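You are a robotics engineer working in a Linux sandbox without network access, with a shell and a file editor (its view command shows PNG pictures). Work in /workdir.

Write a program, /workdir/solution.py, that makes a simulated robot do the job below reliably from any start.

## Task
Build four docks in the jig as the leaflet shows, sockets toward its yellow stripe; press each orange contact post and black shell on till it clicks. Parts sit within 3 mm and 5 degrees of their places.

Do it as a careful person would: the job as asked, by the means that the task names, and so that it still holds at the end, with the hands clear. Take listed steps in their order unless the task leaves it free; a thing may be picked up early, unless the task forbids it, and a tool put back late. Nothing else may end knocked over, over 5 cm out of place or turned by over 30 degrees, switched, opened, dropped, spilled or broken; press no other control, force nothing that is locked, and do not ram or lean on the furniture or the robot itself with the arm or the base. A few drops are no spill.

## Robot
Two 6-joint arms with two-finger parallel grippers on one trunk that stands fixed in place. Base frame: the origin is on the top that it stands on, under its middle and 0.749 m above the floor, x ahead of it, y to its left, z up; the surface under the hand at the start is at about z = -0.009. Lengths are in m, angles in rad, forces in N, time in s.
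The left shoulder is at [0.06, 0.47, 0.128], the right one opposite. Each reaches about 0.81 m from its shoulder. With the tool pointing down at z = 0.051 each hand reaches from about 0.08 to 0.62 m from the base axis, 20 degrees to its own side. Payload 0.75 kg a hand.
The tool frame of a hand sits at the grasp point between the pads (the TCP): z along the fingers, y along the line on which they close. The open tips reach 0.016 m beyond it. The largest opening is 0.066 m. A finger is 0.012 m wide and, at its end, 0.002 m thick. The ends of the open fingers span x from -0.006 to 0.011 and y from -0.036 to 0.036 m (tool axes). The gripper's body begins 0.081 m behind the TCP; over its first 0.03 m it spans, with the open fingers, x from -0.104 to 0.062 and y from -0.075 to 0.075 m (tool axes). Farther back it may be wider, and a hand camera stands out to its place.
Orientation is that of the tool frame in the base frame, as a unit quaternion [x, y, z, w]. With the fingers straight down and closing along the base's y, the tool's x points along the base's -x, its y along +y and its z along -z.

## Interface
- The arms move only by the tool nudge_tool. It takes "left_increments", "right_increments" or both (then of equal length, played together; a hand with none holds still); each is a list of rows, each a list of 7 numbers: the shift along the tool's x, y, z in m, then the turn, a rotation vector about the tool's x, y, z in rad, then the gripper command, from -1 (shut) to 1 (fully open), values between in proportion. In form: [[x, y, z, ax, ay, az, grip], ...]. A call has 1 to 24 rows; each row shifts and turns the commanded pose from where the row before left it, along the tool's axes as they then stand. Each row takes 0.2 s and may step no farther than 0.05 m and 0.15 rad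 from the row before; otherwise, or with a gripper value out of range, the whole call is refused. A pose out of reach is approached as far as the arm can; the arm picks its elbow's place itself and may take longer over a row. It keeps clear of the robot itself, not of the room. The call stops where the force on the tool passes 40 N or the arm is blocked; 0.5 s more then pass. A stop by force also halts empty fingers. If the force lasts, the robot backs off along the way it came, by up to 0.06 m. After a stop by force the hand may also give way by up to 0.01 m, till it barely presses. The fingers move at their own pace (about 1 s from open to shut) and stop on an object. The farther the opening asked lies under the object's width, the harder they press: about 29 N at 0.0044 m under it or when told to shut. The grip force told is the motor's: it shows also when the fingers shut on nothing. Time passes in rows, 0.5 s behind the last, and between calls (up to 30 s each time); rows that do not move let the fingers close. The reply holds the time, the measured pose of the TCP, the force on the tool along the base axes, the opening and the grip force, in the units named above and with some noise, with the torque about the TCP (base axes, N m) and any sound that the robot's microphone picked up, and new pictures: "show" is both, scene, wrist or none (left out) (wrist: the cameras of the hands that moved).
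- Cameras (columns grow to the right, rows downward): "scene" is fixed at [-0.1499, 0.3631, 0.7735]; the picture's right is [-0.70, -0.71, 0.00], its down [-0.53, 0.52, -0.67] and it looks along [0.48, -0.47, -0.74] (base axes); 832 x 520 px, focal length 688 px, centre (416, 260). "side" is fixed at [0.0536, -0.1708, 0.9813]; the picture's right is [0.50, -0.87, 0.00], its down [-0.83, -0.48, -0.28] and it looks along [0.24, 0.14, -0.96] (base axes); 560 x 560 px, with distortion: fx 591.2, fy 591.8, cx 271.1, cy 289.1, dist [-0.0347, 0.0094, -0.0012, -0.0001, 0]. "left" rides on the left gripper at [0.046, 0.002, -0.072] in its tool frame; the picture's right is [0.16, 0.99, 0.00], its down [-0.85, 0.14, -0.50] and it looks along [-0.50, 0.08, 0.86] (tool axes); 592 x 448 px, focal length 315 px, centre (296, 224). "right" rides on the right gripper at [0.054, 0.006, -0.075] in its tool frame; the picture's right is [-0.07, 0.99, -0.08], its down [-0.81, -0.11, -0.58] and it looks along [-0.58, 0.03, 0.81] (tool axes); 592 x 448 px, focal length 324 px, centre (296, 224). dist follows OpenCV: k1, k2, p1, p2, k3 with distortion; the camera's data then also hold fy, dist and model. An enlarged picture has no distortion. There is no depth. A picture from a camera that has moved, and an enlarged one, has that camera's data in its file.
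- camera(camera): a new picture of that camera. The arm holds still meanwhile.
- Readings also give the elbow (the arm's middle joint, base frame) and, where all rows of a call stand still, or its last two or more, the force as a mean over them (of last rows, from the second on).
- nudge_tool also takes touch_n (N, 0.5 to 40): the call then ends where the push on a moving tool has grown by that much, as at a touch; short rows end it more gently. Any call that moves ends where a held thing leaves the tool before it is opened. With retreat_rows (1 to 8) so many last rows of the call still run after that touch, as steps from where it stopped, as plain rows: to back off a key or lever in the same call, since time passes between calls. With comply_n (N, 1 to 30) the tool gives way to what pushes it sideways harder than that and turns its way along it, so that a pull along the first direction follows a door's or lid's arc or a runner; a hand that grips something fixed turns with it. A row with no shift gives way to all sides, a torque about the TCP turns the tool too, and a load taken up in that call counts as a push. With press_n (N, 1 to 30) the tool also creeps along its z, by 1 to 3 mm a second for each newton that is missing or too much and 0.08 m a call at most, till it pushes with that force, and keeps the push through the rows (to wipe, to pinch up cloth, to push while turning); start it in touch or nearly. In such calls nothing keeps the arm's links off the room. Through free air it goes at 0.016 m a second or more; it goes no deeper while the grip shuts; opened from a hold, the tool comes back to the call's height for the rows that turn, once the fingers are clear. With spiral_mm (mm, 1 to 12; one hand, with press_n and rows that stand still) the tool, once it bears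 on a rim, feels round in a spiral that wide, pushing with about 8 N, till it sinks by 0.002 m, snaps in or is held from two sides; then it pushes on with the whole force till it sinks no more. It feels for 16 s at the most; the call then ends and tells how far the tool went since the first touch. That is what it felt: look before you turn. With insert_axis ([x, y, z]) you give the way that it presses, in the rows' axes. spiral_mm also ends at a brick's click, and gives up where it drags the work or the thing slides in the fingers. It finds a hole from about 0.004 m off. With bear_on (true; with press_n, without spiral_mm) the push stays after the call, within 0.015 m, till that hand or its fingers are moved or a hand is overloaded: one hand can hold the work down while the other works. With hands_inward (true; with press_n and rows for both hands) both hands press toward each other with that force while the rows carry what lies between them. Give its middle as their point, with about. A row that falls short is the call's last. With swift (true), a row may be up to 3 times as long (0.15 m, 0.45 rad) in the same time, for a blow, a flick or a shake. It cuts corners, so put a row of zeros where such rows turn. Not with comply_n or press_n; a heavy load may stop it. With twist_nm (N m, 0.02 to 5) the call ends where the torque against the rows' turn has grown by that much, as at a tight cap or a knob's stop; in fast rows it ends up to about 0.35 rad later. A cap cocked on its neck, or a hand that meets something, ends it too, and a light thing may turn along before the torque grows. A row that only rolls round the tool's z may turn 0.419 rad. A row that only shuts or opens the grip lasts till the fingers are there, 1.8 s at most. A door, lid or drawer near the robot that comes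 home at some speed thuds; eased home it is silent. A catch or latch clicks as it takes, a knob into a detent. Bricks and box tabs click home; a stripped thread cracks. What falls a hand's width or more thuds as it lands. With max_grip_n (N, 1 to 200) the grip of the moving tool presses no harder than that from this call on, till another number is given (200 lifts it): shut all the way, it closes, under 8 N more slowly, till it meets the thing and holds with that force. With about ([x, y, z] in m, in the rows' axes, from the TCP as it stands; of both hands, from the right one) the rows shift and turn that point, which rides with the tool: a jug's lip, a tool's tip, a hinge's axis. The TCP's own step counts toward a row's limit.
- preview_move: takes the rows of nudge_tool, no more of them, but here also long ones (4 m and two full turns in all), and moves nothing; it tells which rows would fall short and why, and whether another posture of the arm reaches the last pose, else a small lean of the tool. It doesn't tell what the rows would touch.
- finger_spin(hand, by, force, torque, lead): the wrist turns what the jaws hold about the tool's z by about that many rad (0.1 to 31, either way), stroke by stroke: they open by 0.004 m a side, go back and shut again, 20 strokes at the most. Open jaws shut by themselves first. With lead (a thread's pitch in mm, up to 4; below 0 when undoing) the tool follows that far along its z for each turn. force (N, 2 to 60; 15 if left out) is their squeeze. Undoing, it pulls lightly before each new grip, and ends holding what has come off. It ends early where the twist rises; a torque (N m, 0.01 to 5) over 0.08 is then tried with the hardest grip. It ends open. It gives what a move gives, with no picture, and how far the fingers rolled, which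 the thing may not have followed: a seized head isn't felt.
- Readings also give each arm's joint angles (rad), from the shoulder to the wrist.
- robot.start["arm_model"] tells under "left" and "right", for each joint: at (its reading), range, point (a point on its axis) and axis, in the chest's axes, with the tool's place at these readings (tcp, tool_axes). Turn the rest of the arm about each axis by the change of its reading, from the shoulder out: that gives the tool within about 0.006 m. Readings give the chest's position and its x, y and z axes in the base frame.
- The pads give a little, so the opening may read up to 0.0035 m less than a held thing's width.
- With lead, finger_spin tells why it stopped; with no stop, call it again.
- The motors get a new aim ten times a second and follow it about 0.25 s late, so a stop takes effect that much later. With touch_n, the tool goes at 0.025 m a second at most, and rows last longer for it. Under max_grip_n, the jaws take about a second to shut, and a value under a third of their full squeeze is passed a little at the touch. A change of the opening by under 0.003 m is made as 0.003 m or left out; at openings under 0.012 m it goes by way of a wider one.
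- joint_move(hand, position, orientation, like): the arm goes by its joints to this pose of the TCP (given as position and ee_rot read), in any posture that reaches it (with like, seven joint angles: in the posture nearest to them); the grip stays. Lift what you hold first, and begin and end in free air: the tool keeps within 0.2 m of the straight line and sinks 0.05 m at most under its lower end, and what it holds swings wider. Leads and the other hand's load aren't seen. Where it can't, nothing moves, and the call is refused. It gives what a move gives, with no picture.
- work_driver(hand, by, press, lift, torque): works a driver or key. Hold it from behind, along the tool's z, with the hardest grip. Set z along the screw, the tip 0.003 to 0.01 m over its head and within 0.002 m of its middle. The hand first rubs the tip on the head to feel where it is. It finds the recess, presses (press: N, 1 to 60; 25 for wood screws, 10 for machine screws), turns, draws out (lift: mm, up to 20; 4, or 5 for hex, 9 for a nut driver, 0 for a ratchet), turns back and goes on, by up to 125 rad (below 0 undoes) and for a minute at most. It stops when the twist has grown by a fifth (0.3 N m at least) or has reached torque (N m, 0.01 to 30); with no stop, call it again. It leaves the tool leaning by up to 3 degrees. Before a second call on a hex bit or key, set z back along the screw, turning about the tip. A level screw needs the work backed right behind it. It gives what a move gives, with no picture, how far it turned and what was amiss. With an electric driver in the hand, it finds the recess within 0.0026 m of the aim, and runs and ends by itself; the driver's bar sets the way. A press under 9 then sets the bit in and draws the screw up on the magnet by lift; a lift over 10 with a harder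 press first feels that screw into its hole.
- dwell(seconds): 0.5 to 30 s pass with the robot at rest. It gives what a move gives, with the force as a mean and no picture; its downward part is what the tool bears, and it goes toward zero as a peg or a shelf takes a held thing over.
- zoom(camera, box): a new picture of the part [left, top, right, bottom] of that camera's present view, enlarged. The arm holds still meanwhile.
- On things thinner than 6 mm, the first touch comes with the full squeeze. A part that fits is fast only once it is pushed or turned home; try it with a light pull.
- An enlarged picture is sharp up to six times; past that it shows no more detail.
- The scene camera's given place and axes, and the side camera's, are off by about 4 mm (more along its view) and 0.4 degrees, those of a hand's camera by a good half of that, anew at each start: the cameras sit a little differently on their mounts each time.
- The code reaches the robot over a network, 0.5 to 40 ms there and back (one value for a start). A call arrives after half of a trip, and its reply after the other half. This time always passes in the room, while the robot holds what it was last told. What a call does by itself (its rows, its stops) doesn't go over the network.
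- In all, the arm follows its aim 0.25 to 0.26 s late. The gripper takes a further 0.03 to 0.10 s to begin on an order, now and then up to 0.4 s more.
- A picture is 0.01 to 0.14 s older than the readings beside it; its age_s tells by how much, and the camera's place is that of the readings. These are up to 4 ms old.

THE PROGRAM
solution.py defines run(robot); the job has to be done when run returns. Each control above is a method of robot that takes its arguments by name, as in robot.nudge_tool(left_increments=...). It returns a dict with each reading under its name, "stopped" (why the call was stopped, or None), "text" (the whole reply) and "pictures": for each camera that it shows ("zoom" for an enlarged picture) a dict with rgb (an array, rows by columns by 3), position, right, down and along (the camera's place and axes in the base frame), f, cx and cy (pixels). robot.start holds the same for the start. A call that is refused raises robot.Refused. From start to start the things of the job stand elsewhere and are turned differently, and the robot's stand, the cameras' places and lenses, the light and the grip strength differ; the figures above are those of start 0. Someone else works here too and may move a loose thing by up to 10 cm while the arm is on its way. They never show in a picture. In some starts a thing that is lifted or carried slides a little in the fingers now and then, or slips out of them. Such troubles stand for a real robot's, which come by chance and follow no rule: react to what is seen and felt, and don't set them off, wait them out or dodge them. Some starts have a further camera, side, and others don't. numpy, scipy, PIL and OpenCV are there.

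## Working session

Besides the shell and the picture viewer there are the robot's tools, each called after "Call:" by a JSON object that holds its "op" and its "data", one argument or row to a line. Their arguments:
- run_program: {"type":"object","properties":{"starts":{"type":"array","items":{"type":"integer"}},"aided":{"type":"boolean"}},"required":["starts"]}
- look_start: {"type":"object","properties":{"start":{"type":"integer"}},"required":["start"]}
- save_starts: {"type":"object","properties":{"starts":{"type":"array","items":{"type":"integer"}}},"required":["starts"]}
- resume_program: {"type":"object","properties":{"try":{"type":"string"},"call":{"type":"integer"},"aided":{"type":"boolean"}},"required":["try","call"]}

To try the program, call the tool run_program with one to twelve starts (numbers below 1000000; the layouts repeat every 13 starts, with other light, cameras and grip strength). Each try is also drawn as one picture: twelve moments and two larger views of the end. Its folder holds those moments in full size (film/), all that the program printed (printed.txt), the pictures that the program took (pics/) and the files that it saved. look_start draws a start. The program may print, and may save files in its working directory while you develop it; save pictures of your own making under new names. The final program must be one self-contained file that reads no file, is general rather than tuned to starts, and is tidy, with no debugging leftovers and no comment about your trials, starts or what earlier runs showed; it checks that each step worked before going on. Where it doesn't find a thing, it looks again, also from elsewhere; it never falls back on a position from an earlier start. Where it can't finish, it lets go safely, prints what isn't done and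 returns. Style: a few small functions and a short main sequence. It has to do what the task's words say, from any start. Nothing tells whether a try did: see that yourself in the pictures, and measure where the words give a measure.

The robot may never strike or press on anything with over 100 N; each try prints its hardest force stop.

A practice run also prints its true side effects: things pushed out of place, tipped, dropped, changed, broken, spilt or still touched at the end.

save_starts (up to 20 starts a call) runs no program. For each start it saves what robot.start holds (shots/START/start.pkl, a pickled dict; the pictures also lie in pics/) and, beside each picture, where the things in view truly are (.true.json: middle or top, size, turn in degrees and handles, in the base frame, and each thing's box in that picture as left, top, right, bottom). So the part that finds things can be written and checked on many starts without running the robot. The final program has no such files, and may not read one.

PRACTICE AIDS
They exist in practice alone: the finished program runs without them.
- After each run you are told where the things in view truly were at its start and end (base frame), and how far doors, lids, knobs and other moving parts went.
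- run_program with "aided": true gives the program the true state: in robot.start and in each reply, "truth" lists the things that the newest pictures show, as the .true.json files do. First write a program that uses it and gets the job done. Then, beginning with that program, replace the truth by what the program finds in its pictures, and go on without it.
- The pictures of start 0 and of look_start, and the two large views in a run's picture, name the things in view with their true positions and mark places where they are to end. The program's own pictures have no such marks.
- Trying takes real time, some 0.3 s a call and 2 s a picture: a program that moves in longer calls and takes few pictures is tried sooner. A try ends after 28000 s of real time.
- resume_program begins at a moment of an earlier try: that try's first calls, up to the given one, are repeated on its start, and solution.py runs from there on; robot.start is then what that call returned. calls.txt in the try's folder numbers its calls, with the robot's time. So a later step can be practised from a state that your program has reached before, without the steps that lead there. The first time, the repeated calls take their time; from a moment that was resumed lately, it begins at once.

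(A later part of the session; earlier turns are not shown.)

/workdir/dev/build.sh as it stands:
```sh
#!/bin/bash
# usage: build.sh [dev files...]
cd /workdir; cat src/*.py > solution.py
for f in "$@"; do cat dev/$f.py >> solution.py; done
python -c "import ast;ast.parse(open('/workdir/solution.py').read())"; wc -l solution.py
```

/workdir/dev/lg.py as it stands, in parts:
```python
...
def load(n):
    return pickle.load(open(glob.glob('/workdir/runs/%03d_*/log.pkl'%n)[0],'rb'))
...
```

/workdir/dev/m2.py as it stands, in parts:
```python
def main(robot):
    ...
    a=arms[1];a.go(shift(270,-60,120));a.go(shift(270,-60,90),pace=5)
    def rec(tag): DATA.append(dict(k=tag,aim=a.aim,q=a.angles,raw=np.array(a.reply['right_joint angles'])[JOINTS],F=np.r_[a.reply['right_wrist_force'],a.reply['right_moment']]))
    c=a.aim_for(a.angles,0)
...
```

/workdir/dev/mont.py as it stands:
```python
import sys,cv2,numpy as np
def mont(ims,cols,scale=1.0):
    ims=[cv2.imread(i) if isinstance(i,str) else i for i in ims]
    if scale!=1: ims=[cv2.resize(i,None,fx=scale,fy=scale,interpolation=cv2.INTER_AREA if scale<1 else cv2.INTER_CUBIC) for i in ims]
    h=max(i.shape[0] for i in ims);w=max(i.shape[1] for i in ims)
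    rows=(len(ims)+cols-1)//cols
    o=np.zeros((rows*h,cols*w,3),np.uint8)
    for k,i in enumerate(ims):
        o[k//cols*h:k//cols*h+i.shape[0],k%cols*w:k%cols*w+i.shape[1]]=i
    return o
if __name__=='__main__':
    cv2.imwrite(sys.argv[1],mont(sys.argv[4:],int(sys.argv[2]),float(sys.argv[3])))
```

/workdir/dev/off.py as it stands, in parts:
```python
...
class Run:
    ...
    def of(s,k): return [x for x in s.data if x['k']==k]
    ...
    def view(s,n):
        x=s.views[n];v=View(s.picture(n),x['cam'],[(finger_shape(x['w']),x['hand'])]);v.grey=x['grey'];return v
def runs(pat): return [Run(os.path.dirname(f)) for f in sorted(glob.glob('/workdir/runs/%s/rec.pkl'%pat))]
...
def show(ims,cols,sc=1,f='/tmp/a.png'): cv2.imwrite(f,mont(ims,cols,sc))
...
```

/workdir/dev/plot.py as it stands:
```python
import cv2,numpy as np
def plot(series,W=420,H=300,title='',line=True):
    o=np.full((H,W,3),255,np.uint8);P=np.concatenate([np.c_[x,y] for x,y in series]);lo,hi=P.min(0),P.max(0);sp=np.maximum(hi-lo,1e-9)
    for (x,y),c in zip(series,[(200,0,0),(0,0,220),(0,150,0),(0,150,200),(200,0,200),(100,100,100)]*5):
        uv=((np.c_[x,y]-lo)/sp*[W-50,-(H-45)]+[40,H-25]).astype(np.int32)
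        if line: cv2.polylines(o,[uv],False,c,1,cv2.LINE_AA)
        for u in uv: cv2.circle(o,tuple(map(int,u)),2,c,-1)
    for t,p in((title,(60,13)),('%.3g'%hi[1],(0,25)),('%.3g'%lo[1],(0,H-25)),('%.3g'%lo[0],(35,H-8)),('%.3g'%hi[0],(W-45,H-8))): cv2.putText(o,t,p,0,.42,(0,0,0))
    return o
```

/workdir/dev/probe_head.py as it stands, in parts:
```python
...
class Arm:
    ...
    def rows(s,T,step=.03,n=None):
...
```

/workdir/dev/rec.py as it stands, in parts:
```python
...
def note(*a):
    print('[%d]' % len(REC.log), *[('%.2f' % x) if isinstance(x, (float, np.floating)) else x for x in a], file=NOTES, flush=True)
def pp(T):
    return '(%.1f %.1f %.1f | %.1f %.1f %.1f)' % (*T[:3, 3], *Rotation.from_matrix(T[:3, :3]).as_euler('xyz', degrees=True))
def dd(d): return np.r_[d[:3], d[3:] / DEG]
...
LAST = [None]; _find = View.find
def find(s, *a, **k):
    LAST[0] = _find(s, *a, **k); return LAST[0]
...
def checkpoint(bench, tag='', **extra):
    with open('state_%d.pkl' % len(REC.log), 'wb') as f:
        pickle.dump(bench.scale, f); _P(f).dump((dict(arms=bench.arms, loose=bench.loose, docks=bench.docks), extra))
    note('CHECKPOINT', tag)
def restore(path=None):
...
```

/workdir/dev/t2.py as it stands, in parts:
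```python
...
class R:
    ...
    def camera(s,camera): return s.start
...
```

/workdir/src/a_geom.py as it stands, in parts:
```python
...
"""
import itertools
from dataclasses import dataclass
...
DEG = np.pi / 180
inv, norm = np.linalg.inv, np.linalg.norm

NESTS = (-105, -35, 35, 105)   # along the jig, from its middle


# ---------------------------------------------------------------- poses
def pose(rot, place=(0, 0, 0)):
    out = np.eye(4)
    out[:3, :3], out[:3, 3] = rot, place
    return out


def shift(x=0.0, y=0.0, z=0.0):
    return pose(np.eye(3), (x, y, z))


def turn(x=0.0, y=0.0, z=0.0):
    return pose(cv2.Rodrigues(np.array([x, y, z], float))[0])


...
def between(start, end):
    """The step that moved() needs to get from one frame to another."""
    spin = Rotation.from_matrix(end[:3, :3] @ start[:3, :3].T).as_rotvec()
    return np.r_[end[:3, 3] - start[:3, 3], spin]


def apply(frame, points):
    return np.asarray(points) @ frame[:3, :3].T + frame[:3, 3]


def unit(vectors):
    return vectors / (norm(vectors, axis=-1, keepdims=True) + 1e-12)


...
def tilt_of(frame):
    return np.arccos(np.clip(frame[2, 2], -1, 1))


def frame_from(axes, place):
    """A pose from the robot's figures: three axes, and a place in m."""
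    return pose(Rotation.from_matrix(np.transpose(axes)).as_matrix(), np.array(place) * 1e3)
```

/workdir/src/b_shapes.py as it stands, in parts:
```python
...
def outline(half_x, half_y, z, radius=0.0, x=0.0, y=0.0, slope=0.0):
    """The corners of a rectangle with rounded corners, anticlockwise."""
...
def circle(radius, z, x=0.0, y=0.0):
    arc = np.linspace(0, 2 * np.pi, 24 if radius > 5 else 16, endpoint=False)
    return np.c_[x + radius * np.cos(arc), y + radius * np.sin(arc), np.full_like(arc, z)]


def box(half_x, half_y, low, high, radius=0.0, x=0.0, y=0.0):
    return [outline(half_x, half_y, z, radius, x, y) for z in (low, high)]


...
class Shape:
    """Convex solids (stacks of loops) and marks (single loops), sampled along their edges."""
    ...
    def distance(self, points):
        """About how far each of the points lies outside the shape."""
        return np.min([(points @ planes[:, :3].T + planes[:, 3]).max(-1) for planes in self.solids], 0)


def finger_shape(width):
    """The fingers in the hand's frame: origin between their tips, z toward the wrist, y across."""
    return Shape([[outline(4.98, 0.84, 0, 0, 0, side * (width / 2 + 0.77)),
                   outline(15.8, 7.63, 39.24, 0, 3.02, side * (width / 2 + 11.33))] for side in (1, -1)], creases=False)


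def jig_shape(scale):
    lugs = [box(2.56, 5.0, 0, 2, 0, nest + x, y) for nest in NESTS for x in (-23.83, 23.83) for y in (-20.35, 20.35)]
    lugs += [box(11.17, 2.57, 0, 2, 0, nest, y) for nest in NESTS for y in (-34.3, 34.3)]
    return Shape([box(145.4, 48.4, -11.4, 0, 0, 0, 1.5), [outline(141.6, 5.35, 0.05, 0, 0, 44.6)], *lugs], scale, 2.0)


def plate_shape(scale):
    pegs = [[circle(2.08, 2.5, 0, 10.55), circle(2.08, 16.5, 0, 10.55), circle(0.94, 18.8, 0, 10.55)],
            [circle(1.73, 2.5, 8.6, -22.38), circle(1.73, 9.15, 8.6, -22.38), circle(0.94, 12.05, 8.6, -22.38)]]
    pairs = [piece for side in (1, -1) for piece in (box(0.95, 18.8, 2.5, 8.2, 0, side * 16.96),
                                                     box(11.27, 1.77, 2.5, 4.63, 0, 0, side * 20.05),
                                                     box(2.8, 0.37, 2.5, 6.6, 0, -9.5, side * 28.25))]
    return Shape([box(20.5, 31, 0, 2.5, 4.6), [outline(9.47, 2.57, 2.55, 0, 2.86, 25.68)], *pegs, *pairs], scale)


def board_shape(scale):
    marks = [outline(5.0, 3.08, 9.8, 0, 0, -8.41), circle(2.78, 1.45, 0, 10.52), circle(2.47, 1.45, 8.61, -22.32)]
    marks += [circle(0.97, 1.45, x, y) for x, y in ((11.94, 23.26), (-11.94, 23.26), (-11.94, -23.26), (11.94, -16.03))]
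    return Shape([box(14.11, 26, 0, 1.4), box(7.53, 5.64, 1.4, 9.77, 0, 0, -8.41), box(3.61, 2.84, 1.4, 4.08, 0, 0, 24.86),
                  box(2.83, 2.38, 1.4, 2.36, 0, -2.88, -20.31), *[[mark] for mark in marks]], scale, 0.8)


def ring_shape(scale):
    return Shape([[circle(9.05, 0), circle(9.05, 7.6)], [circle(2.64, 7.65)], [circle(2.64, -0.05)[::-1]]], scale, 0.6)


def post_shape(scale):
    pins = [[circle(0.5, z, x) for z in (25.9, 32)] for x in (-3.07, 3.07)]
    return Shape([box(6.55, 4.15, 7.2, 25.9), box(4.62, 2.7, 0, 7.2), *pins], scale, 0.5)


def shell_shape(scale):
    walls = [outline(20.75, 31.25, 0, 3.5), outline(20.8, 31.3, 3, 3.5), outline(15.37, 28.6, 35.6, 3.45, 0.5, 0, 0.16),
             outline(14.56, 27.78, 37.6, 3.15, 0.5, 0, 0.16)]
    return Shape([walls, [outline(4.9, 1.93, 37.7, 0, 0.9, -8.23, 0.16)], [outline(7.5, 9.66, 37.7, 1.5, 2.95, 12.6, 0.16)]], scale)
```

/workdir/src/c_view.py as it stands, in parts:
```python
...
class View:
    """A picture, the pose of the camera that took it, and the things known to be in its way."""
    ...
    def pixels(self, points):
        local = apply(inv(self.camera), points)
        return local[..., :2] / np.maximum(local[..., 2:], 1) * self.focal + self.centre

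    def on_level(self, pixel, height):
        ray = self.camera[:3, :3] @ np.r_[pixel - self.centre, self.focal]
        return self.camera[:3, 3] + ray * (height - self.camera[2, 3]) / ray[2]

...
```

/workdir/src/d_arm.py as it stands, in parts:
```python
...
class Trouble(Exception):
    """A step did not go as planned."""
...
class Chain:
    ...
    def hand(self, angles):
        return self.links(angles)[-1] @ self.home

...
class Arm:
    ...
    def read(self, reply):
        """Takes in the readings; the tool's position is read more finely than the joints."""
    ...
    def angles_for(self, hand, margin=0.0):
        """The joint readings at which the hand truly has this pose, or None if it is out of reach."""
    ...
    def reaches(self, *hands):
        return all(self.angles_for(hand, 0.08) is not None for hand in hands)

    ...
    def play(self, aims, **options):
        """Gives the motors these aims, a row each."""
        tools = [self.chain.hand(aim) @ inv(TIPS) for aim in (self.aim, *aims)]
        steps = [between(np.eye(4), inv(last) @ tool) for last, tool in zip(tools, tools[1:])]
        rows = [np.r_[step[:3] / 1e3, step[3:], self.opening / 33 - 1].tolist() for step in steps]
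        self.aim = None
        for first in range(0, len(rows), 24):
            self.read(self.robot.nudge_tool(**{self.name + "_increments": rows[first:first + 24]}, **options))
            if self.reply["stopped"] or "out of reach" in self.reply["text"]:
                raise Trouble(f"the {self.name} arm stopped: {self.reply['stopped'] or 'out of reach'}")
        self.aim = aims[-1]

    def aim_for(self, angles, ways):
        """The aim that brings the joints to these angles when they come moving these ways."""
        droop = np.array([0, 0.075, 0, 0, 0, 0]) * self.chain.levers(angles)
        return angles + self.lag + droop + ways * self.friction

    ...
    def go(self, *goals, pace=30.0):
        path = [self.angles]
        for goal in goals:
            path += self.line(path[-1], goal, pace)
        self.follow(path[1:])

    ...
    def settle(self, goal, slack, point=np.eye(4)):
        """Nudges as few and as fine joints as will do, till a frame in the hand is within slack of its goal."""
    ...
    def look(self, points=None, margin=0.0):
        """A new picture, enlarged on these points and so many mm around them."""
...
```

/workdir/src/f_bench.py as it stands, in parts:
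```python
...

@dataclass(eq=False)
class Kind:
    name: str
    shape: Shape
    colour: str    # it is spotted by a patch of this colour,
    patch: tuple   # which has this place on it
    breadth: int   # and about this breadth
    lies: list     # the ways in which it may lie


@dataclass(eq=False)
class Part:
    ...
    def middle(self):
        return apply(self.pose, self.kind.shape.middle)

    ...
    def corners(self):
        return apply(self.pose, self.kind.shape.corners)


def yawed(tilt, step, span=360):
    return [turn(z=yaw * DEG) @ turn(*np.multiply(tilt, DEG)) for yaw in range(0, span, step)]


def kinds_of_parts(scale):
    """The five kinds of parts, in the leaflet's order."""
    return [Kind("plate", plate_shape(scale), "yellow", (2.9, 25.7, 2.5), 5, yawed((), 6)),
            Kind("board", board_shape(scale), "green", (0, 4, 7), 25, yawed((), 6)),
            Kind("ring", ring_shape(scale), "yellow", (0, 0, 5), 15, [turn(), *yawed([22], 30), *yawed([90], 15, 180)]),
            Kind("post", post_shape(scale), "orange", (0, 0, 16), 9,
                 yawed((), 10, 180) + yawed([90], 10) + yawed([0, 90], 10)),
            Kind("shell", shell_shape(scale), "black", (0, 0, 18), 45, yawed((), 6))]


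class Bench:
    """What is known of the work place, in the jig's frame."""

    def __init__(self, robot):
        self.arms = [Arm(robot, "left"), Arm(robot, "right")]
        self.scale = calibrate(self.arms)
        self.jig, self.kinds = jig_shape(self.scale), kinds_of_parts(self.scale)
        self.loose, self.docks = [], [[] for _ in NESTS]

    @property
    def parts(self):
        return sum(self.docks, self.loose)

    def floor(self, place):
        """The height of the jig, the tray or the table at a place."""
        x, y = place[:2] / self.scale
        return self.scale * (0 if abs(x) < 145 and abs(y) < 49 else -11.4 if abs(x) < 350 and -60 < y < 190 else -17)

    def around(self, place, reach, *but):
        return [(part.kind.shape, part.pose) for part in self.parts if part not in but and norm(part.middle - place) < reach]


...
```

```bash
cd /workdir/dev && cat > j9.py <<'E'
from off import *
ims=[]
for r in runs('012_*')+runs('011_*'):
    p=r.start['pictures']['scene'];d=r.of('view')[-1];h=d['h']
    S=r.of('sight')
    if S: base=S[0]['base']['left']
    else:
        class R: start=r.start
        class U(pickle.Unpickler):
            def persistent_load(s,k): return globals().get(k)
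        f=open(glob.glob(r.dir+'/state_*')[0],'rb');pickle.load(f);base=U(f).load()[0]['arms'][0].base
    v=View(p,base@frame_from([p[k] for k in('right','down','along')],p['position']),[])
    if not ims:
        a,b=v.on_level(np.array([413,147]),-17.6),v.on_level(np.array([252,293]),-17.6);n=unit(a-b);e=v.camera[:3,3];ray=v.on_level(np.array([352,0]),0)-e;t=e+ray*((a-e)@n)/(ray@n);print(a,b,t,np.degrees(np.arctan2(norm((t-a)[:2]),(t-a)[2])))
        lean=np.arctan2(norm((t-a)[:2]),(t-a)[2])
    o=p['rgb'][...,::-1].copy();Q=np.array([[-175,0,0],[175,0,0],[175,300*np.sin(lean),300*np.cos(lean)],[-175,300*np.sin(lean),300*np.cos(lean)]])+(0,215*r.scale,-17.6)
    cv2.polylines(o,[np.int32(v.pixels(Q))],True,(255,0,255));ims.append(o[:400,60:600]);print(r.name,base[:3,3],r.scale)
show(ims,4,.75)
E
python j9.py
```

```text
[290.06 257.06 -17.6 ] [-121.09  225.81  -17.6 ] [281.11 374.83 225.35] 25.92553023029385
012/0 [ -89.79 -255.89  -11.89] 1.0039400254172517
012/5 [ -58.82 -269.33  -16.37] 1.0534275527687593
011/15 [-109.1  -266.28  -17.75] 0.9946677041626996
011/16 [  22.09 -247.99  -14.76] 1.0149335297339668
011/18 [ -57.65 -269.04  -16.23] 1.0542252220374753
011/19 [ -18.16 -169.81  -19.52] 0.977601324990807
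011/20 [  11.62 -266.33  -11.84] 1.0338397387011307
011/21 [ -13.44 -265.83  -18.97] 1.0277040957661805
011/22 [ -31.49 -200.28  -10.26] 1.0030510007140545
011/23 [ -49.49 -231.05  -17.67] 0.9876728134120168
011/24 [  16.48 -235.87  -15.98] 1.0135611421712991
011/25 [ -59.67 -215.11  -22.51] 1.0486378429580692
```

View /tmp/a.png

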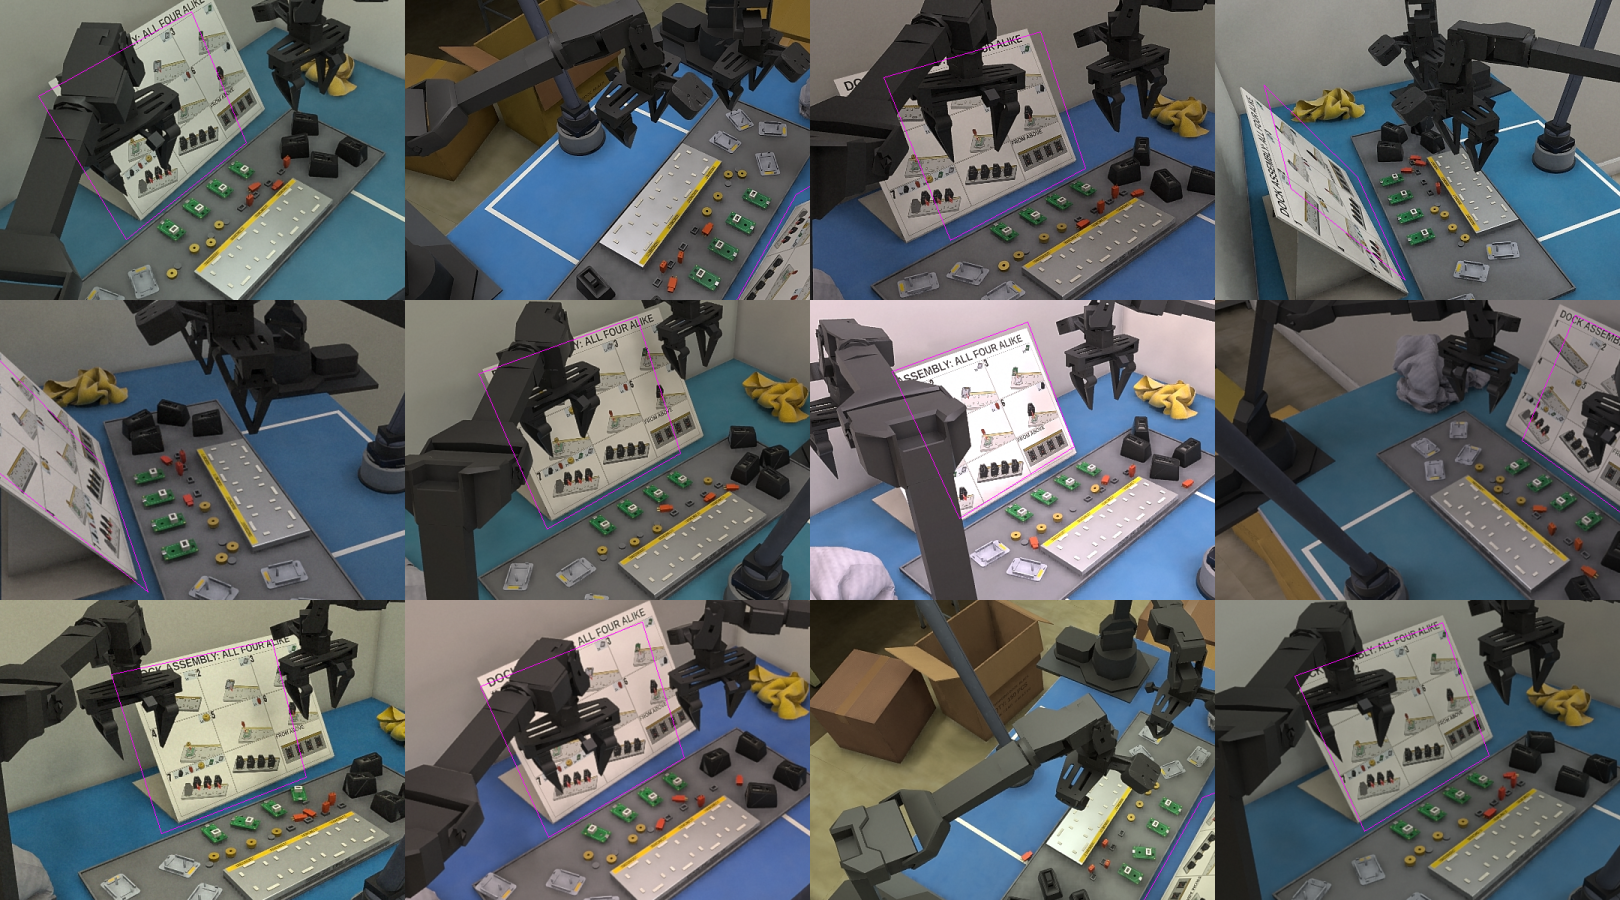

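```bash
cd /workdir && python - <<'E'
import re
def sub(f,a,b):
    s=open(f).read();assert a in s,a;open(f,'w').write(s.replace(a,b))
f='src/b_shapes.py';s=open(f).read()
a=s.index('def jig_shape');b=s.index('def plate_shape')
s=s[:a]+'''def body_shape(width):
    """The rest of the hand, with its camera, in the same frame."""
    roots = [[outline(half, 9, z, 0, 2, side * (width / 2 + out)) for half, z, out in ((16, 39, 11), (29, 65, 15), (24, 95, 13))]
             for side in (1, -1)]
    return Shape([*roots, box(21, 76, 95, 120), box(38, 38, 120, 240), box(12, 14, 86, 130, 0, -49), box(50, 30, 117, 175, 0, 67)], step=5)


def jig_shape(scale):
    lugs = [box(2.59, 5.01, 0, 2.23, 0, nest + x, y) for nest in NESTS for x in (-23.83, 23.83) for y in (-20.38, 20.38)]
    lugs += [box(11.17, 2.61, 0, 2.23, 0, nest, y) for nest in NESTS for y in (-34.33, 34.33)]
    return Shape([box(145.6, 48.37, TRAY, 0, 0, 0, 1.57), [outline(141.6, 5.22, 0.05, 0, 0, 44.68)], *lugs], scale, 2.0)


def tray_shape(scale):
    """What stands out from the tray: its rim and the stands on which the parts come."""
    rim = [piece for side in (1, -1) for piece in (box(341, 1.7, TRAY, TRAY + 3.5, 0, 0, 71.4 + side * 126),
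                                                   box(1.7, 126, TRAY, TRAY + 3.5, 0, side * 339, 71.4))]
    stands = [piece for k in range(4) for piece in ([circle(6.55, z, 44.3 * k - 151.2, 87) for z in (TRAY, TRAY + 4)],
                                                    box(7.5, 5.6, TRAY, TRAY + 4.7, 0, 42.6 * k + 24.2, 87),
                                                    box(13, 20, TRAY, TRAY + 6, 0, 66.4 * k - 100, 153))]
    return Shape(rim + stands, scale, 2.0)


def leaflet_shape(scale):
    """The room behind the tray in which the leaflet leans."""
    return Shape([[outline(300, 100, TABLE, 0, 0, 305), outline(300, 25, 310, 0, 0, 380)]], scale, 30)


def pole_shape():
    """The camera pole, in the base frame."""
    return Shape([[circle(radius, z) for z in (-20, top)] for radius, top in ((58, 45), (38, 110), (22, 600))], step=10)


'''+s[b:];open(f,'w').write(s)
sub('src/a_geom.py',"from its middle\n","from its middle\nTRAY, TABLE = -11.7, -17.6     # heights from the jig's top\n")
f='src/f_bench.py'
sub(f,"    lies: list     # the ways in which it may lie\n","""    lies: list     # the ways in which it may lie
    grips: list    # the ways in which it may be held
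    seats: list    # its poses in a nest, which are all as good
""")
s=open(f).read();a=s.index('def kinds_of_parts');b=s.index('class Bench')
s=s[:a]+'''def kinds_of_parts(scale):
    """The five kinds of parts, in the leaflet's order."""
    def grips(width, y, z, lean, yaws=(90, 270)):
        return [Grip(shift(0, y * scale, z * scale + 4 * abs(np.sin(pitch))) @ turn(z=yaw * DEG) @ turn(y=pitch), width * scale)
                for yaw in yaws for pitch in np.arange(-lean, lean + 1, 8) * DEG]

    def seats(y, z, step=360):
        return [shift(0, y * scale, z * scale) @ spun for spun in yawed((), step)]

    return [Kind("plate", plate_shape(scale), "yellow", (2.9, 25.7, 2.5), 5, yawed((), 6), grips(35.8, 0, 4.6, 24), seats(0, 0)),
            Kind("board", board_shape(scale), "green", (0, 4, 7), 25, yawed((), 6), grips(15.1, -8.41, 4.6, 32), seats(0, 4.63)),
            Kind("ring", ring_shape(scale), "yellow", (0, 0, 5), 15, [turn(), *yawed([22], 30), *yawed([90], 15, 180)],
                 grips(18.1, 0, 3, 16, range(0, 360, 15)), seats(10.55, 6.03, 15)),
            Kind("post", post_shape(scale), "orange", (0, 0, 16), 9, yawed((), 10, 180) + yawed([90], 10) + yawed([0, 90], 10),
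                 grips(13.1, 0, 14, 48) + grips(8.3, 0, 14, 48, (0, 180)), seats(-8.41, 7.2, 180)),
            Kind("shell", shell_shape(scale), "black", (0, 0, 18), 45, yawed((), 6), grips(38, 0, 15, 32), seats(0, 2.5))]


'''+s[b:];open(f,'w').write(s)
sub(f,"@dataclass(eq=False)\nclass Kind:",'''@dataclass(eq=False)
class Grip:
    hand: np.ndarray   # in the part's frame
    width: float


@dataclass(eq=False)
class Kind:''')
sub(f,"        self.loose, self.docks =","""        self.fixtures = [(self.jig, np.eye(4)), (tray_shape(self.scale), np.eye(4)),
                         (leaflet_shape(self.scale), np.eye(4)), (pole_shape(), self.arms[0].base)]
        self.loose, self.docks =""")
sub(f,"-11.4 if abs(x) < 350 and -60 < y < 190 else -17)","TRAY if abs(x) < 341 and -56 < y < 199 else TABLE)")
sub(f,"- 11.4","+ TRAY");sub(f,"-11.4","TRAY")
sub('src/d_arm.py',"    def aim_for(",'''    def grip(self, opening, **options):
        self.opening = min(opening, 66)
        self.play([self.aim] * 4, **options)

    def aim_for(''')
E
cat > src/g_plan.py <<'E'


# ---------------------------------------------------------------- planning

@dataclass(eq=False)
class Move:
    cost: float
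    arm: Arm
    part: Part
    grip: Grip
    opening: float
    goal: np.ndarray


@functools.cache
def hand_shapes(opening):
    return finger_shape(opening), body_shape(opening)


def gap(one, one_at, other, other_at):
    """About how far apart two shapes are; 30 stands for any more."""
    gaps = [30.0]
    for solid, wires, relative in ((one, other, inv(one_at) @ other_at), (other, one, inv(other_at) @ one_at)):
        points = apply(relative, wires.points)
        near = ((points > solid.corners.min(0) - 20) & (points < solid.corners.max(0) + 20)).all(1)
        if near.any():
            gaps.append(solid.distance(points[near]).min())
    return min(gaps)


def crowding(bench, hand, opening, part):
    """How near the hand comes to anything but the part: a cost that is about 10 when it touches."""
    fingers, body = hand_shapes(round(opening))
    things = bench.fixtures + bench.around(hand[:3, 3], 90 + 200 * tilt_of(hand), part)
    lowest = min(apply(hand, body.corners), key=lambda corner: corner[2])
    gaps = [gap(fingers, hand, *thing) for thing in things] + [gap(body, hand, *thing) / 3 for thing in things]
    return 10 * np.exp(-np.r_[gaps, (lowest[2] - bench.floor(lowest)) / 3] / 1.2).sum()


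def strain(arm, hand):
    """How awkward a pose is for an arm, as a cost."""
    if not arm.reaches(hand, shift(z=55) @ hand @ shift(z=10)):
        return np.inf
    angles = arm.angles_for(hand)
    return 3 * tilt_of(hand) + 0.3 * (1 - hand[1, 0]) + np.exp(-(angles[2] - 0.27) / 0.2) + 0.5 * abs(angles[3])


def best_move(bench, part, goals, limit=25.0):
    """The cheapest way for one hand to bring a part to any of these poses, or None."""
    options = []
    for arm, grip in itertools.product(bench.arms, part.kind.grips):
        if tilt_of(part.pose @ grip.hand) < 1 and (taking := strain(arm, part.pose @ grip.hand)) < limit:
            options += [(taking + strain(arm, goal @ grip.hand), arm, grip, goal) for goal in goals if tilt_of(goal @ grip.hand) < 1]
    best = None
    for cost, arm, grip, goal in sorted(options, key=lambda option: option[0]):
        if cost < limit:
            cost += crowding(bench, goal @ grip.hand, grip.width + 5, part)
        for spare in (14, 9, 5):
            if cost + 40 / spare ** 2 < limit:
                total = cost + 40 / spare ** 2 + crowding(bench, part.pose @ grip.hand, grip.width + spare, part)
                if total < limit:
                    best, limit = Move(total, arm, part, grip, grip.width + spare, goal), total - 0.05
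    return best
E
cat > src/h_hand.py <<'E'


# ---------------------------------------------------------------- handling

COARSE = (1.0, 1.0, 2.0, 0.025, 0.025, 0.025)
FINE = (0.6, 0.6, 0.9, 0.015, 0.015, 0.012)


def travel(bench, arm, goal, hanging=0.0):
    """Brings the hand to a pose, passing just clear over what stands on the way."""
    ends = [arm.hand, goal]
    way = np.linspace(*(end[:2, 3] for end in ends), 30)
    reach = 75 + 170 * max(map(tilt_of, ends))
    top = max([3, *(part.corners[:, 2].max() for part in bench.parts if norm(way - part.middle[:2], axis=1).min() < reach)])
    raised = [shift(z=top + hanging + 15 - end[2, 3]) @ end for end in ends if end[2, 3] < top + hanging + 12]
    arm.go(*raised, goal, pace=20)


def track(bench, view, part, guess, reach, doubt=(5, 5, 5, 0.1, 0.1, 0.1), cover=()):
    """Where a part is that should be near a guess, or None."""
    cover = [*cover, *bench.around(guess[:3, 3], 110, part)]
    guesses = [shift(z=z) @ guess for z in (0, -reach / 2, reach / 2)]
    found, score = view.find(part.kind.shape, guesses, reach, doubt, cover, 2)
    return found if score > 0.55 else None


def pick(bench, move):
    """Takes the part, steering by the camera; gives its pose in the hand's frame."""
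    arm, part, grip = move.arm, move.part, move.grip.hand
    clear = max(0, apply(inv(grip), part.kind.shape.corners)[:, 2].max())
    arm.opening = move.opening
    travel(bench, arm, part.pose @ grip @ shift(z=clear + 25))
    for above, slack in ((clear + 5, COARSE), (0, FINE)):
        found = track(bench, arm.look(part.corners, 10), part, part.pose, 8)
        if found is None:
            raise Trouble(f"a {part.kind.name} is not where it was")
        part.pose = found
        arm.go(part.pose @ grip @ shift(z=above + 1), pace=5)
        arm.settle(part.pose @ grip @ shift(z=above), slack)
    arm.grip(0)
    held = inv(arm.hand) @ part.pose
    arm.go(shift(z=15) @ arm.hand, pace=5)
    found = track(bench, arm.look(apply(arm.hand @ held, part.kind.shape.corners), 6), part, arm.hand @ held, 3)
    if found is None or arm.width < move.grip.width - 6:
        raise Trouble(f"a {part.kind.name} was not gripped")
    bench.loose.remove(part)
    return inv(arm.hand) @ found
E
sed -i 's/^import itertools/import functools\nimport itertools/' src/a_geom.py
cat >> dev/rec.py <<'E'
_track = track
def track(bench, view, part, guess, *a, **k):
    r = _track(bench, view, part, guess, *a, **k)
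    DATA.append(dict(k='track', n=view.n, kind=part.kind.name, guess=guess, scale=bench.scale, res=LAST[0], parts=[(p.kind.name, p.pose) for p in bench.parts if p is not part]))
    note('track', part.kind.name, pp(LAST[0][0]), LAST[0][1], 'moved', dd(between(guess, LAST[0][0]))); return r
E
cat > dev/m4.py <<'E'
def st(arm,tag=''): note(tag,pp(arm.hand),'F',np.array(arm.reply[arm.name+'_wrist_force']),'w',arm.width,arm.reply[arm.name+'_grasp_force'],[l for l in arm.reply['text'].split('\n') if 'ound' in l or 'click' in l])
def main(robot):
    b,_=restore();s=b.scale
    kind=b.kinds[0];nest=shift(NESTS[0]*s);t=time.process_time()
    m=min(filter(None,(best_move(b,p,[nest@x for x in kind.seats]) for p in b.loose if p.kind is kind)),key=lambda m:m.cost)
    arm=m.arm;note(m.cost,arm.name,pp(m.part.pose),pp(m.grip.hand),m.opening,time.process_time()-t)
    held=pick(b,m);st(arm,'picked');note('held',pp(inv(held)))
    travel(b,arm,shift(z=15)@m.goal@inv(held),5);site=np.eye(4)
    def see():
        nonlocal held,site
        v=arm.look(apply(arm.hand@held,kind.shape.corners),25)
        P=track(b,v,m.part,arm.hand@held,2);held=inv(arm.hand)@P
        site,sc=v.find(b.jig,[site],4,(5,5,5,.01,.01,.02),[(kind.shape,P)]);note('site',pp(site),sc,'MISS',dd(between(site@m.goal,P)),'held',pp(inv(held)))
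        DATA.append(dict(k='see',n=v.n,items=[('jig',site),(kind.name,P)]))
    see();arm.go(shift(z=5)@site@m.goal@inv(held),pace=5);see()
    arm.settle(shift(z=4)@site@m.goal@inv(held),FINE,held);see();checkpoint(b,'over nest',held=held,site=site,part=m.part)
    arm.go(shift(z=-2)@site@m.goal@inv(held),pace=2);st(arm,'down');see()
    arm.grip(m.grip.width+6);st(arm,'open');see();P=arm.hand@held
    arm.go(shift(z=35)@arm.hand,pace=5);held=inv(arm.hand)@P;see()
E
echo /workdir/runs/012_start0/$(ls runs/012_start0 | grep state) > dev/resume.txt; cat dev/resume.txt; dev/build.sh rec m4
```

```text
/workdir/runs/012_start0/state_134.pkl
987 solution.py
```

Call:
{"op": "resume_program", "data": {
  "try": "012_start0",
  "call": 134
}}

```text
start 0: the program ran to its end; ended at 308 s after 13 calls; force stops 0; side effects: none; picture: runs/013_start0/film.png
truly, at the start (base frame, m): base plate middle [0.25, 0.165, 0.006], turned -108.0 degrees; circuit board middle [0.41, 0.063, 0.008], turned -83.0 degrees; ring weight middle [0.33, 0.122, 0.0], turned -154.0 degrees; base plate middle [0.276, 0.243, 0.006], turned -29.0 degrees; circuit board middle [0.418, -0.005, 0.008], turned -83.0 degrees; ring weight middle [0.342, 0.061, 0.004], turned -83.0 degrees; base plate middle [0.354, 0.167, 0.006], turned -109.0 degrees; circuit board middle [0.426, -0.073, 0.008], turned -83.0 degrees; ring weight middle [0.333, 0.029, 0.0], turned -47.0 degrees; base plate middle [0.369, 0.239, 0.006], turned -66.0 degrees; circuit board middle [0.435, -0.141, 0.008], turned -83.0 degrees; ring weight middle [0.355, -0.009, 0.0], turned -35.0 degrees; contact post middle [0.354, -0.09, 0.013], turned 96.0 degrees; dock shell middle [0.315, -0.267, 0.017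], turned -49.0 degrees; contact post middle [0.38, -0.126, 0.001], turned 176.0 degrees; dock shell middle [0.302, -0.343, 0.017], turned 90.0 degrees
truly, at the end (base frame, m): base plate middle [0.257, 0.047, 0.019], turned -83.0 degrees; circuit board middle [0.41, 0.063, 0.008], turned -83.0 degrees; ring weight middle [0.33, 0.122, 0.0], turned -154.0 degrees; base plate middle [0.276, 0.243, 0.006], turned -29.0 degrees; circuit board middle [0.418, -0.005, 0.008], turned -83.0 degrees; ring weight middle [0.342, 0.061, 0.004], turned -83.0 degrees; base plate middle [0.354, 0.167, 0.006], turned -109.0 degrees; circuit board middle [0.426, -0.073, 0.008], turned -83.0 degrees; ring weight middle [0.333, 0.029, 0.0], turned -47.0 degrees; base plate middle [0.369, 0.239, 0.006], turned -66.0 degrees; circuit board middle [0.435, -0.141, 0.008], turned -83.0 degrees; ring weight middle [0.355, -0.009, 0.0], turned -35.0 degrees; contact post middle [0.354, -0.09, 0.013], turned 96.0 degrees; dock shell middle [0.315, -0.267, 0.017], turned -49.0 degrees; contact post middle [0.38, -0.126, 0.001], turned 176.0 degrees; dock shell middle [0.302, -0.343, 0.017], turned 90.0 degrees
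Traceback (most recent call last):
  File "solution.py", line 921, in run
    try: (globals().get('main') or _main)(REC)
         ~~~~~~~~~~~~~~~~~~~~~~~~~~~~~~~~^^^^^
  File "solution.py", line 983, in main
    see();arm.go(shift(z=5)@site@m.goal@inv(held),pace=5);see()
          ~~~~~~^^^^^^^^^^^^^^^^^^^^^^^^^^^^^^^^^^^^^^^^^
  File "solution.py", line 506, in go
    self.follow(path[1:])
    ~~~~~~~~~~~^^^^^^^^^^
  File "solution.py", line 914, in follow
    _follow(s, path, *a, **k)
    ~~~~~~~^^^^^^^^^^^^^^^^^^
  File "solution.py", line 481, in follow
    self.play([*aims, aims[-1]])
    ~~~~~~~~~^^^^^^^^^^^^^^^^^^^
  File "solution.py", line 464, in play
    raise Trouble(f"the {self.name} arm stopped: {self.reply['stopped'] or 'out of reach'}")
<run_path>.Trouble: the left arm stopped: stopped in row 7 (left hand): the held thing left the tool; the commanded pose is now the measured one

calls 13 real 31 in robot 30 cpu 1 MB [122, 111]
```

```bash
cd /workdir && d=$(ls -d runs/* | tail -1); echo $d; cat $d/notes.txt
```

```text
runs/013_start0
[0] restored left [ 0.07 -0.09 -0.   -0.01 -0.01 -0.01]
[0] restored right [ 0.08  0.01  0.17  0.03 -0.01 -0.01]
[0] 0.51 left (-223.6 7.0 -16.4 | -0.0 -0.1 -25.1) (0.0 0.0 4.6 | 0.0 0.0 90.0) 49.94 0.13
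[3] track plate (-223.7 8.0 -14.5 | -0.2 0.0 -24.9) 0.98 moved [-0.02  1.01  1.81 -0.11  0.18  0.19]
[5] track plate (-223.7 8.0 -14.2 | -0.2 0.0 -25.0) 0.97 moved [-0.09 -0.05  0.32  0.01  0.02 -0.07]
[9] track plate (-221.9 7.7 4.0 | -0.0 -0.0 -25.2) 0.97 moved [ 0.98 -0.66  0.2   0.08  0.02 -0.18]
[9] picked (-221.9 7.6 9.0 | -0.1 0.1 64.7) F [ 0.9  0.5 -3.8] w 35.00 28.60 []
[9] held (0.0 -0.1 4.9 | -0.1 0.1 89.9)
[12] track plate (-105.1 0.9 15.4 | 0.1 -0.3 -0.1) 0.96 moved [-0.03  0.02 -0.07  0.04  0.04  0.02]
[12] site (-0.0 0.4 -0.6 | 0.0 0.1 0.1) 0.97 MISS [ 0.32  0.63 15.89  0.07 -0.33 -0.16] held (0.1 -0.1 5.0 | -0.1 0.2 89.9)
```

```bash
cd /workdir && ls runs/013_start0/film runs/013_start0/pics; tail -5 runs/013_start0/calls.txt; python - <<'E'
import pickle
L=pickle.load(open('runs/013_start0/rec.pkl','rb'))['log']
print(L[6][2]['text']);print(L[-1][2]['text']);print(len(L[-1][1]['left_increments']))
E
python dev/mont.py /tmp/a.png 4 0.7 runs/013_start0/pics/*zoom.png
```

```text
runs/013_start0/film:
00_0s.png
01_22s.png
02_49s.png
03_70s.png
04_90s.png
05_111s.png
06_130s.png
07_158s.png
08_194s.png
09_231s.png
10_276s.png
11_308s.png

runs/013_start0/pics:
167_zoom.json
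167_zoom.png
170_zoom.json
170_zoom.png
174_zoom.json
174_zoom.png
177_zoom.json
177_zoom.png
143 297.2 s zoom
144 302.9 s nudge_tool
145 305.6 s nudge_tool
146 305.6 s zoom
147 307.6 s nudge_tool
time: 295.0
left_position: [0.2545, 0.1627, 0.0174]
left_ee_rot: [0.197, 0.98, 0.01, 0.005]
left_wrist_force: [-0.2, -0.1, 3.1]
left_mean force: [-0.05, -0.1, 2.43]
left_moment: [-0.15, -0.04, 0.03]
left_width: 0.035
left_grasp_force: 29.1
left_joint angles: [1.018, 0.246, 0.0, 1.998, -0.024, 0.906, 0.635]
left_elbow: [0.1291, 0.3589, 0.4041]
right_position: [0.2644, -0.4356, 0.1983]
right_ee_rot: [-0.001, 1.0, -0.015, -0.016]
right_wrist_force: [-0.4, 0.5, 2.4]
right_mean force: [0.19, 0.51, 2.69]
right_moment: [-0.01, 0.12, -0.03]
right_width: 0.066
right_grasp_force: 0.0
right_joint angles: [0.188, -0.475, 0.0, 2.128, -0.023, 1.527, 0.187]
right_elbow: [-0.0231, -0.486, 0.422]
left joints allow a turn about the tool's z of: [3.665, -2.443]
chest position: [-0.0, -0.0001, 0.128]
chest axes: [[1.0, 0.0, 0.0], [0.0, 1.0, 0.0], [0.0, 0.0, 1.0]]
time: 307.6
left_position: [0.2617, 0.0476, 0.035]
left_ee_rot: [-0.023, 1.0, 0.006, 0.01]
left_wrist_force: [-1.1, 1.2, 0.6]
left_moment: [-0.07, -0.04, -0.01]
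left_width: 0.0
left_grasp_force: 21.3
left_joint angles: [1.134, 0.504, 0.0, 1.504, -0.024, 1.138, 1.19]
left_elbow: [0.1431, 0.2909, 0.3622]
right_position: [0.2644, -0.4357, 0.1982]
right_ee_rot: [-0.001, 1.0, -0.015, -0.016]
right_wrist_force: [0.5, 0.8, 2.4]
right_moment: [-0.01, 0.15, -0.02]
right_width: 0.066
right_grasp_force: 0.1
right_joint angles: [0.188, -0.475, 0.0, 2.128, -0.023, 1.527, 0.187]
right_elbow: [-0.0231, -0.486, 0.422]
left joints allow a turn about the tool's z of: [4.189, -1.745]
chest position: [-0.0, -0.0001, 0.128]
chest axes: [[1.0, 0.0, 0.0], [0.0, 1.0, 0.0], [0.0, 0.0, 1.0]]
stopped in row 7 (left hand): the held thing left the tool; the commanded pose is now the measured one
7
```

View /tmp/a.png

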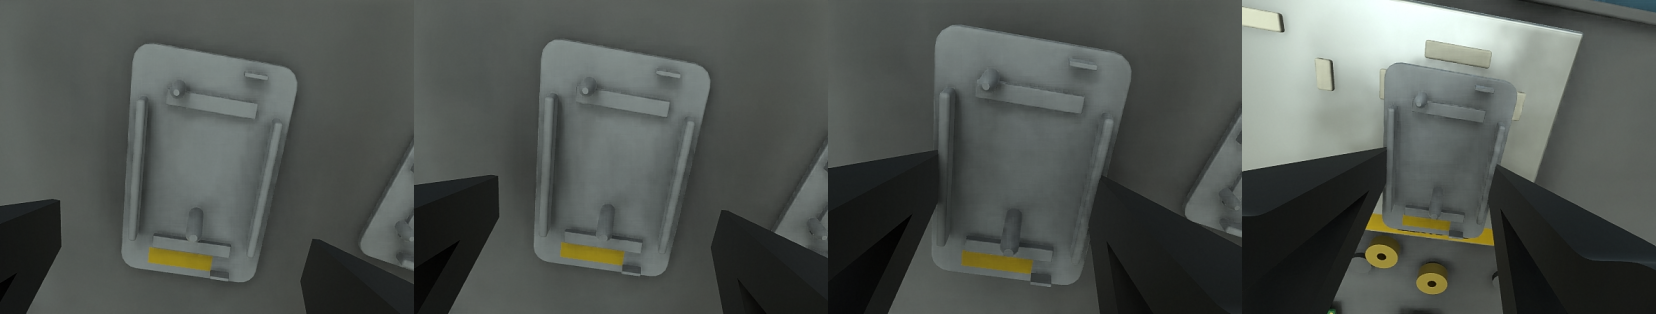

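View /workdir/runs/013_start0/film.png

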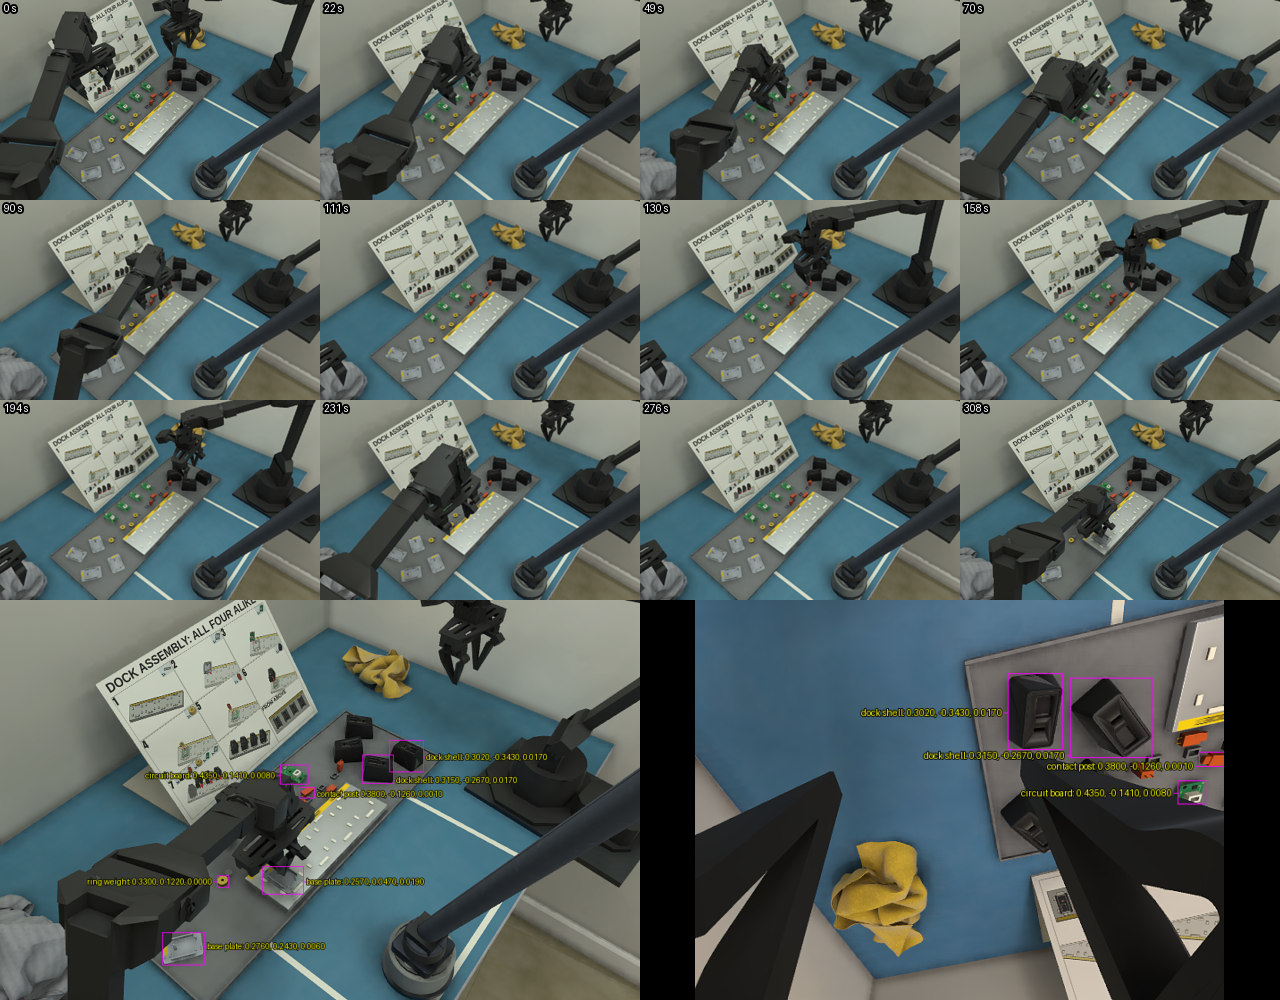

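```bash
cd /workdir && cat > dev/ed.py <<'E'
def sub(f,a,b):
    f='/workdir/'+f;s=open(f).read();assert a in s,a;open(f,'w').write(s.replace(a,b))
def cut(f,a,b,new):
    f='/workdir/'+f;s=open(f).read();i=s.index(a);j=s.index(b,i+1) if b else len(s);open(f,'w').write(s[:i]+new+s[j:])
E
cd dev; python - <<'E'
from ed import *
cut('src/d_arm.py',"        self.aim = None\n        for first","        self.aim = aims[-1]",'''        for first in range(0, len(rows), 24):
            self.read(self.robot.nudge_tool(**{self.name + "_increments": rows[first:first + 24]}, **options))
            if self.reply["stopped"] or "out of reach" in self.reply["text"]:
                self.aim = self.angles
                raise Trouble(f"the {self.name} arm stopped: {self.reply['stopped'] or 'out of reach'}")
''')
sub('src/a_geom.py','-11.7, -17.6','-12.3, -18.2')
sub('src/h_hand.py','arm.grip(0)','arm.grip(0, max_grip_n=FORCE)')
E
cd ..; sed -n 1p dev/m4.py >> dev/rec.py; cat > dev/m5.py <<'E'
def main(robot):
    global FORCE
    b,_=restore();s=b.scale
    kind=b.kinds[0];nest=shift(NESTS[0]*s)
    for p,FORCE,z in zip([p for p in b.loose if p.kind is kind],(200,10,200,200),(4.6,4.6,3.4,0.5)):
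        m=best_move(b,p,[nest]);arm=m.arm;m.grip=Grip(m.grip.hand.copy(),m.grip.width);m.grip.hand[2,3]=z;note('=====',FORCE,z)
        try:
            held=pick(b,m);st(arm,'picked');H=arm.hand
            for i in range(10):
                arm.go(shift(z=-5*(i%2),x=8*(i%2))@H,pace=5)
                v=arm.look(apply(arm.hand@held,kind.shape.corners),5);P=_track(b,v,m.part,arm.hand@held,2);held=inv(arm.hand)@P;note('held',dd(between(np.eye(4),inv(held))),arm.width,arm.reply['time'])
            arm.go(p.pose@inv(held),pace=4)
        except Trouble as e: note(e)
        arm.grip(50);arm.go(shift(z=30)@arm.hand)
E
dev/build.sh rec m5
```

```text
983 solution.py
```

Call:
{"op": "resume_program", "data": {
  "try": "012_start0",
  "call": 134
}}

```text
start 0: the program ran to its end; ended at 468 s after 145 calls; force stops 0; side effects: none; picture: runs/014_start0/film.png
truly, at the start (base frame, m): base plate middle [0.25, 0.165, 0.006], turned -108.0 degrees; circuit board middle [0.41, 0.063, 0.008], turned -83.0 degrees; ring weight middle [0.33, 0.122, 0.0], turned -154.0 degrees; base plate middle [0.276, 0.243, 0.006], turned -29.0 degrees; circuit board middle [0.418, -0.005, 0.008], turned -83.0 degrees; ring weight middle [0.342, 0.061, 0.004], turned -83.0 degrees; base plate middle [0.354, 0.167, 0.006], turned -109.0 degrees; circuit board middle [0.426, -0.073, 0.008], turned -83.0 degrees; ring weight middle [0.333, 0.029, 0.0], turned -47.0 degrees; base plate middle [0.369, 0.239, 0.006], turned -66.0 degrees; circuit board middle [0.435, -0.141, 0.008], turned -83.0 degrees; ring weight middle [0.355, -0.009, 0.0], turned -35.0 degrees; contact post middle [0.354, -0.09, 0.013], turned 96.0 degrees; dock shell middle [0.315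, -0.267, 0.017], turned -49.0 degrees; contact post middle [0.38, -0.126, 0.001], turned 176.0 degrees; dock shell middle [0.302, -0.343, 0.017], turned 90.0 degrees
truly, at the end (base frame, m): base plate middle [0.251, 0.164, 0.006], turned -108.0 degrees; circuit board middle [0.41, 0.063, 0.008], turned -83.0 degrees; ring weight middle [0.33, 0.122, 0.0], turned -154.0 degrees; base plate middle [0.275, 0.243, 0.006], turned -29.0 degrees; circuit board middle [0.418, -0.005, 0.008], turned -83.0 degrees; ring weight middle [0.342, 0.061, 0.004], turned -83.0 degrees; base plate middle [0.355, 0.166, 0.006], turned -109.0 degrees; circuit board middle [0.426, -0.073, 0.008], turned -83.0 degrees; ring weight middle [0.333, 0.029, 0.0], turned -47.0 degrees; base plate middle [0.37, 0.237, 0.006], turned -66.0 degrees; circuit board middle [0.435, -0.141, 0.008], turned -83.0 degrees; ring weight middle [0.355, -0.009, 0.0], turned -35.0 degrees; contact post middle [0.354, -0.09, 0.013], turned 96.0 degrees; dock shell middle [0.315, -0.267, 0.017], turned -49.0 degrees; contact post middle [0.38, -0.126, 0.001], turned 176.0 degrees; dock shell middle [0.302, -0.343, 0.017], turned 90.0 degrees
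calls 145 real 205 in robot 200 cpu 6 MB [134, 104]
```

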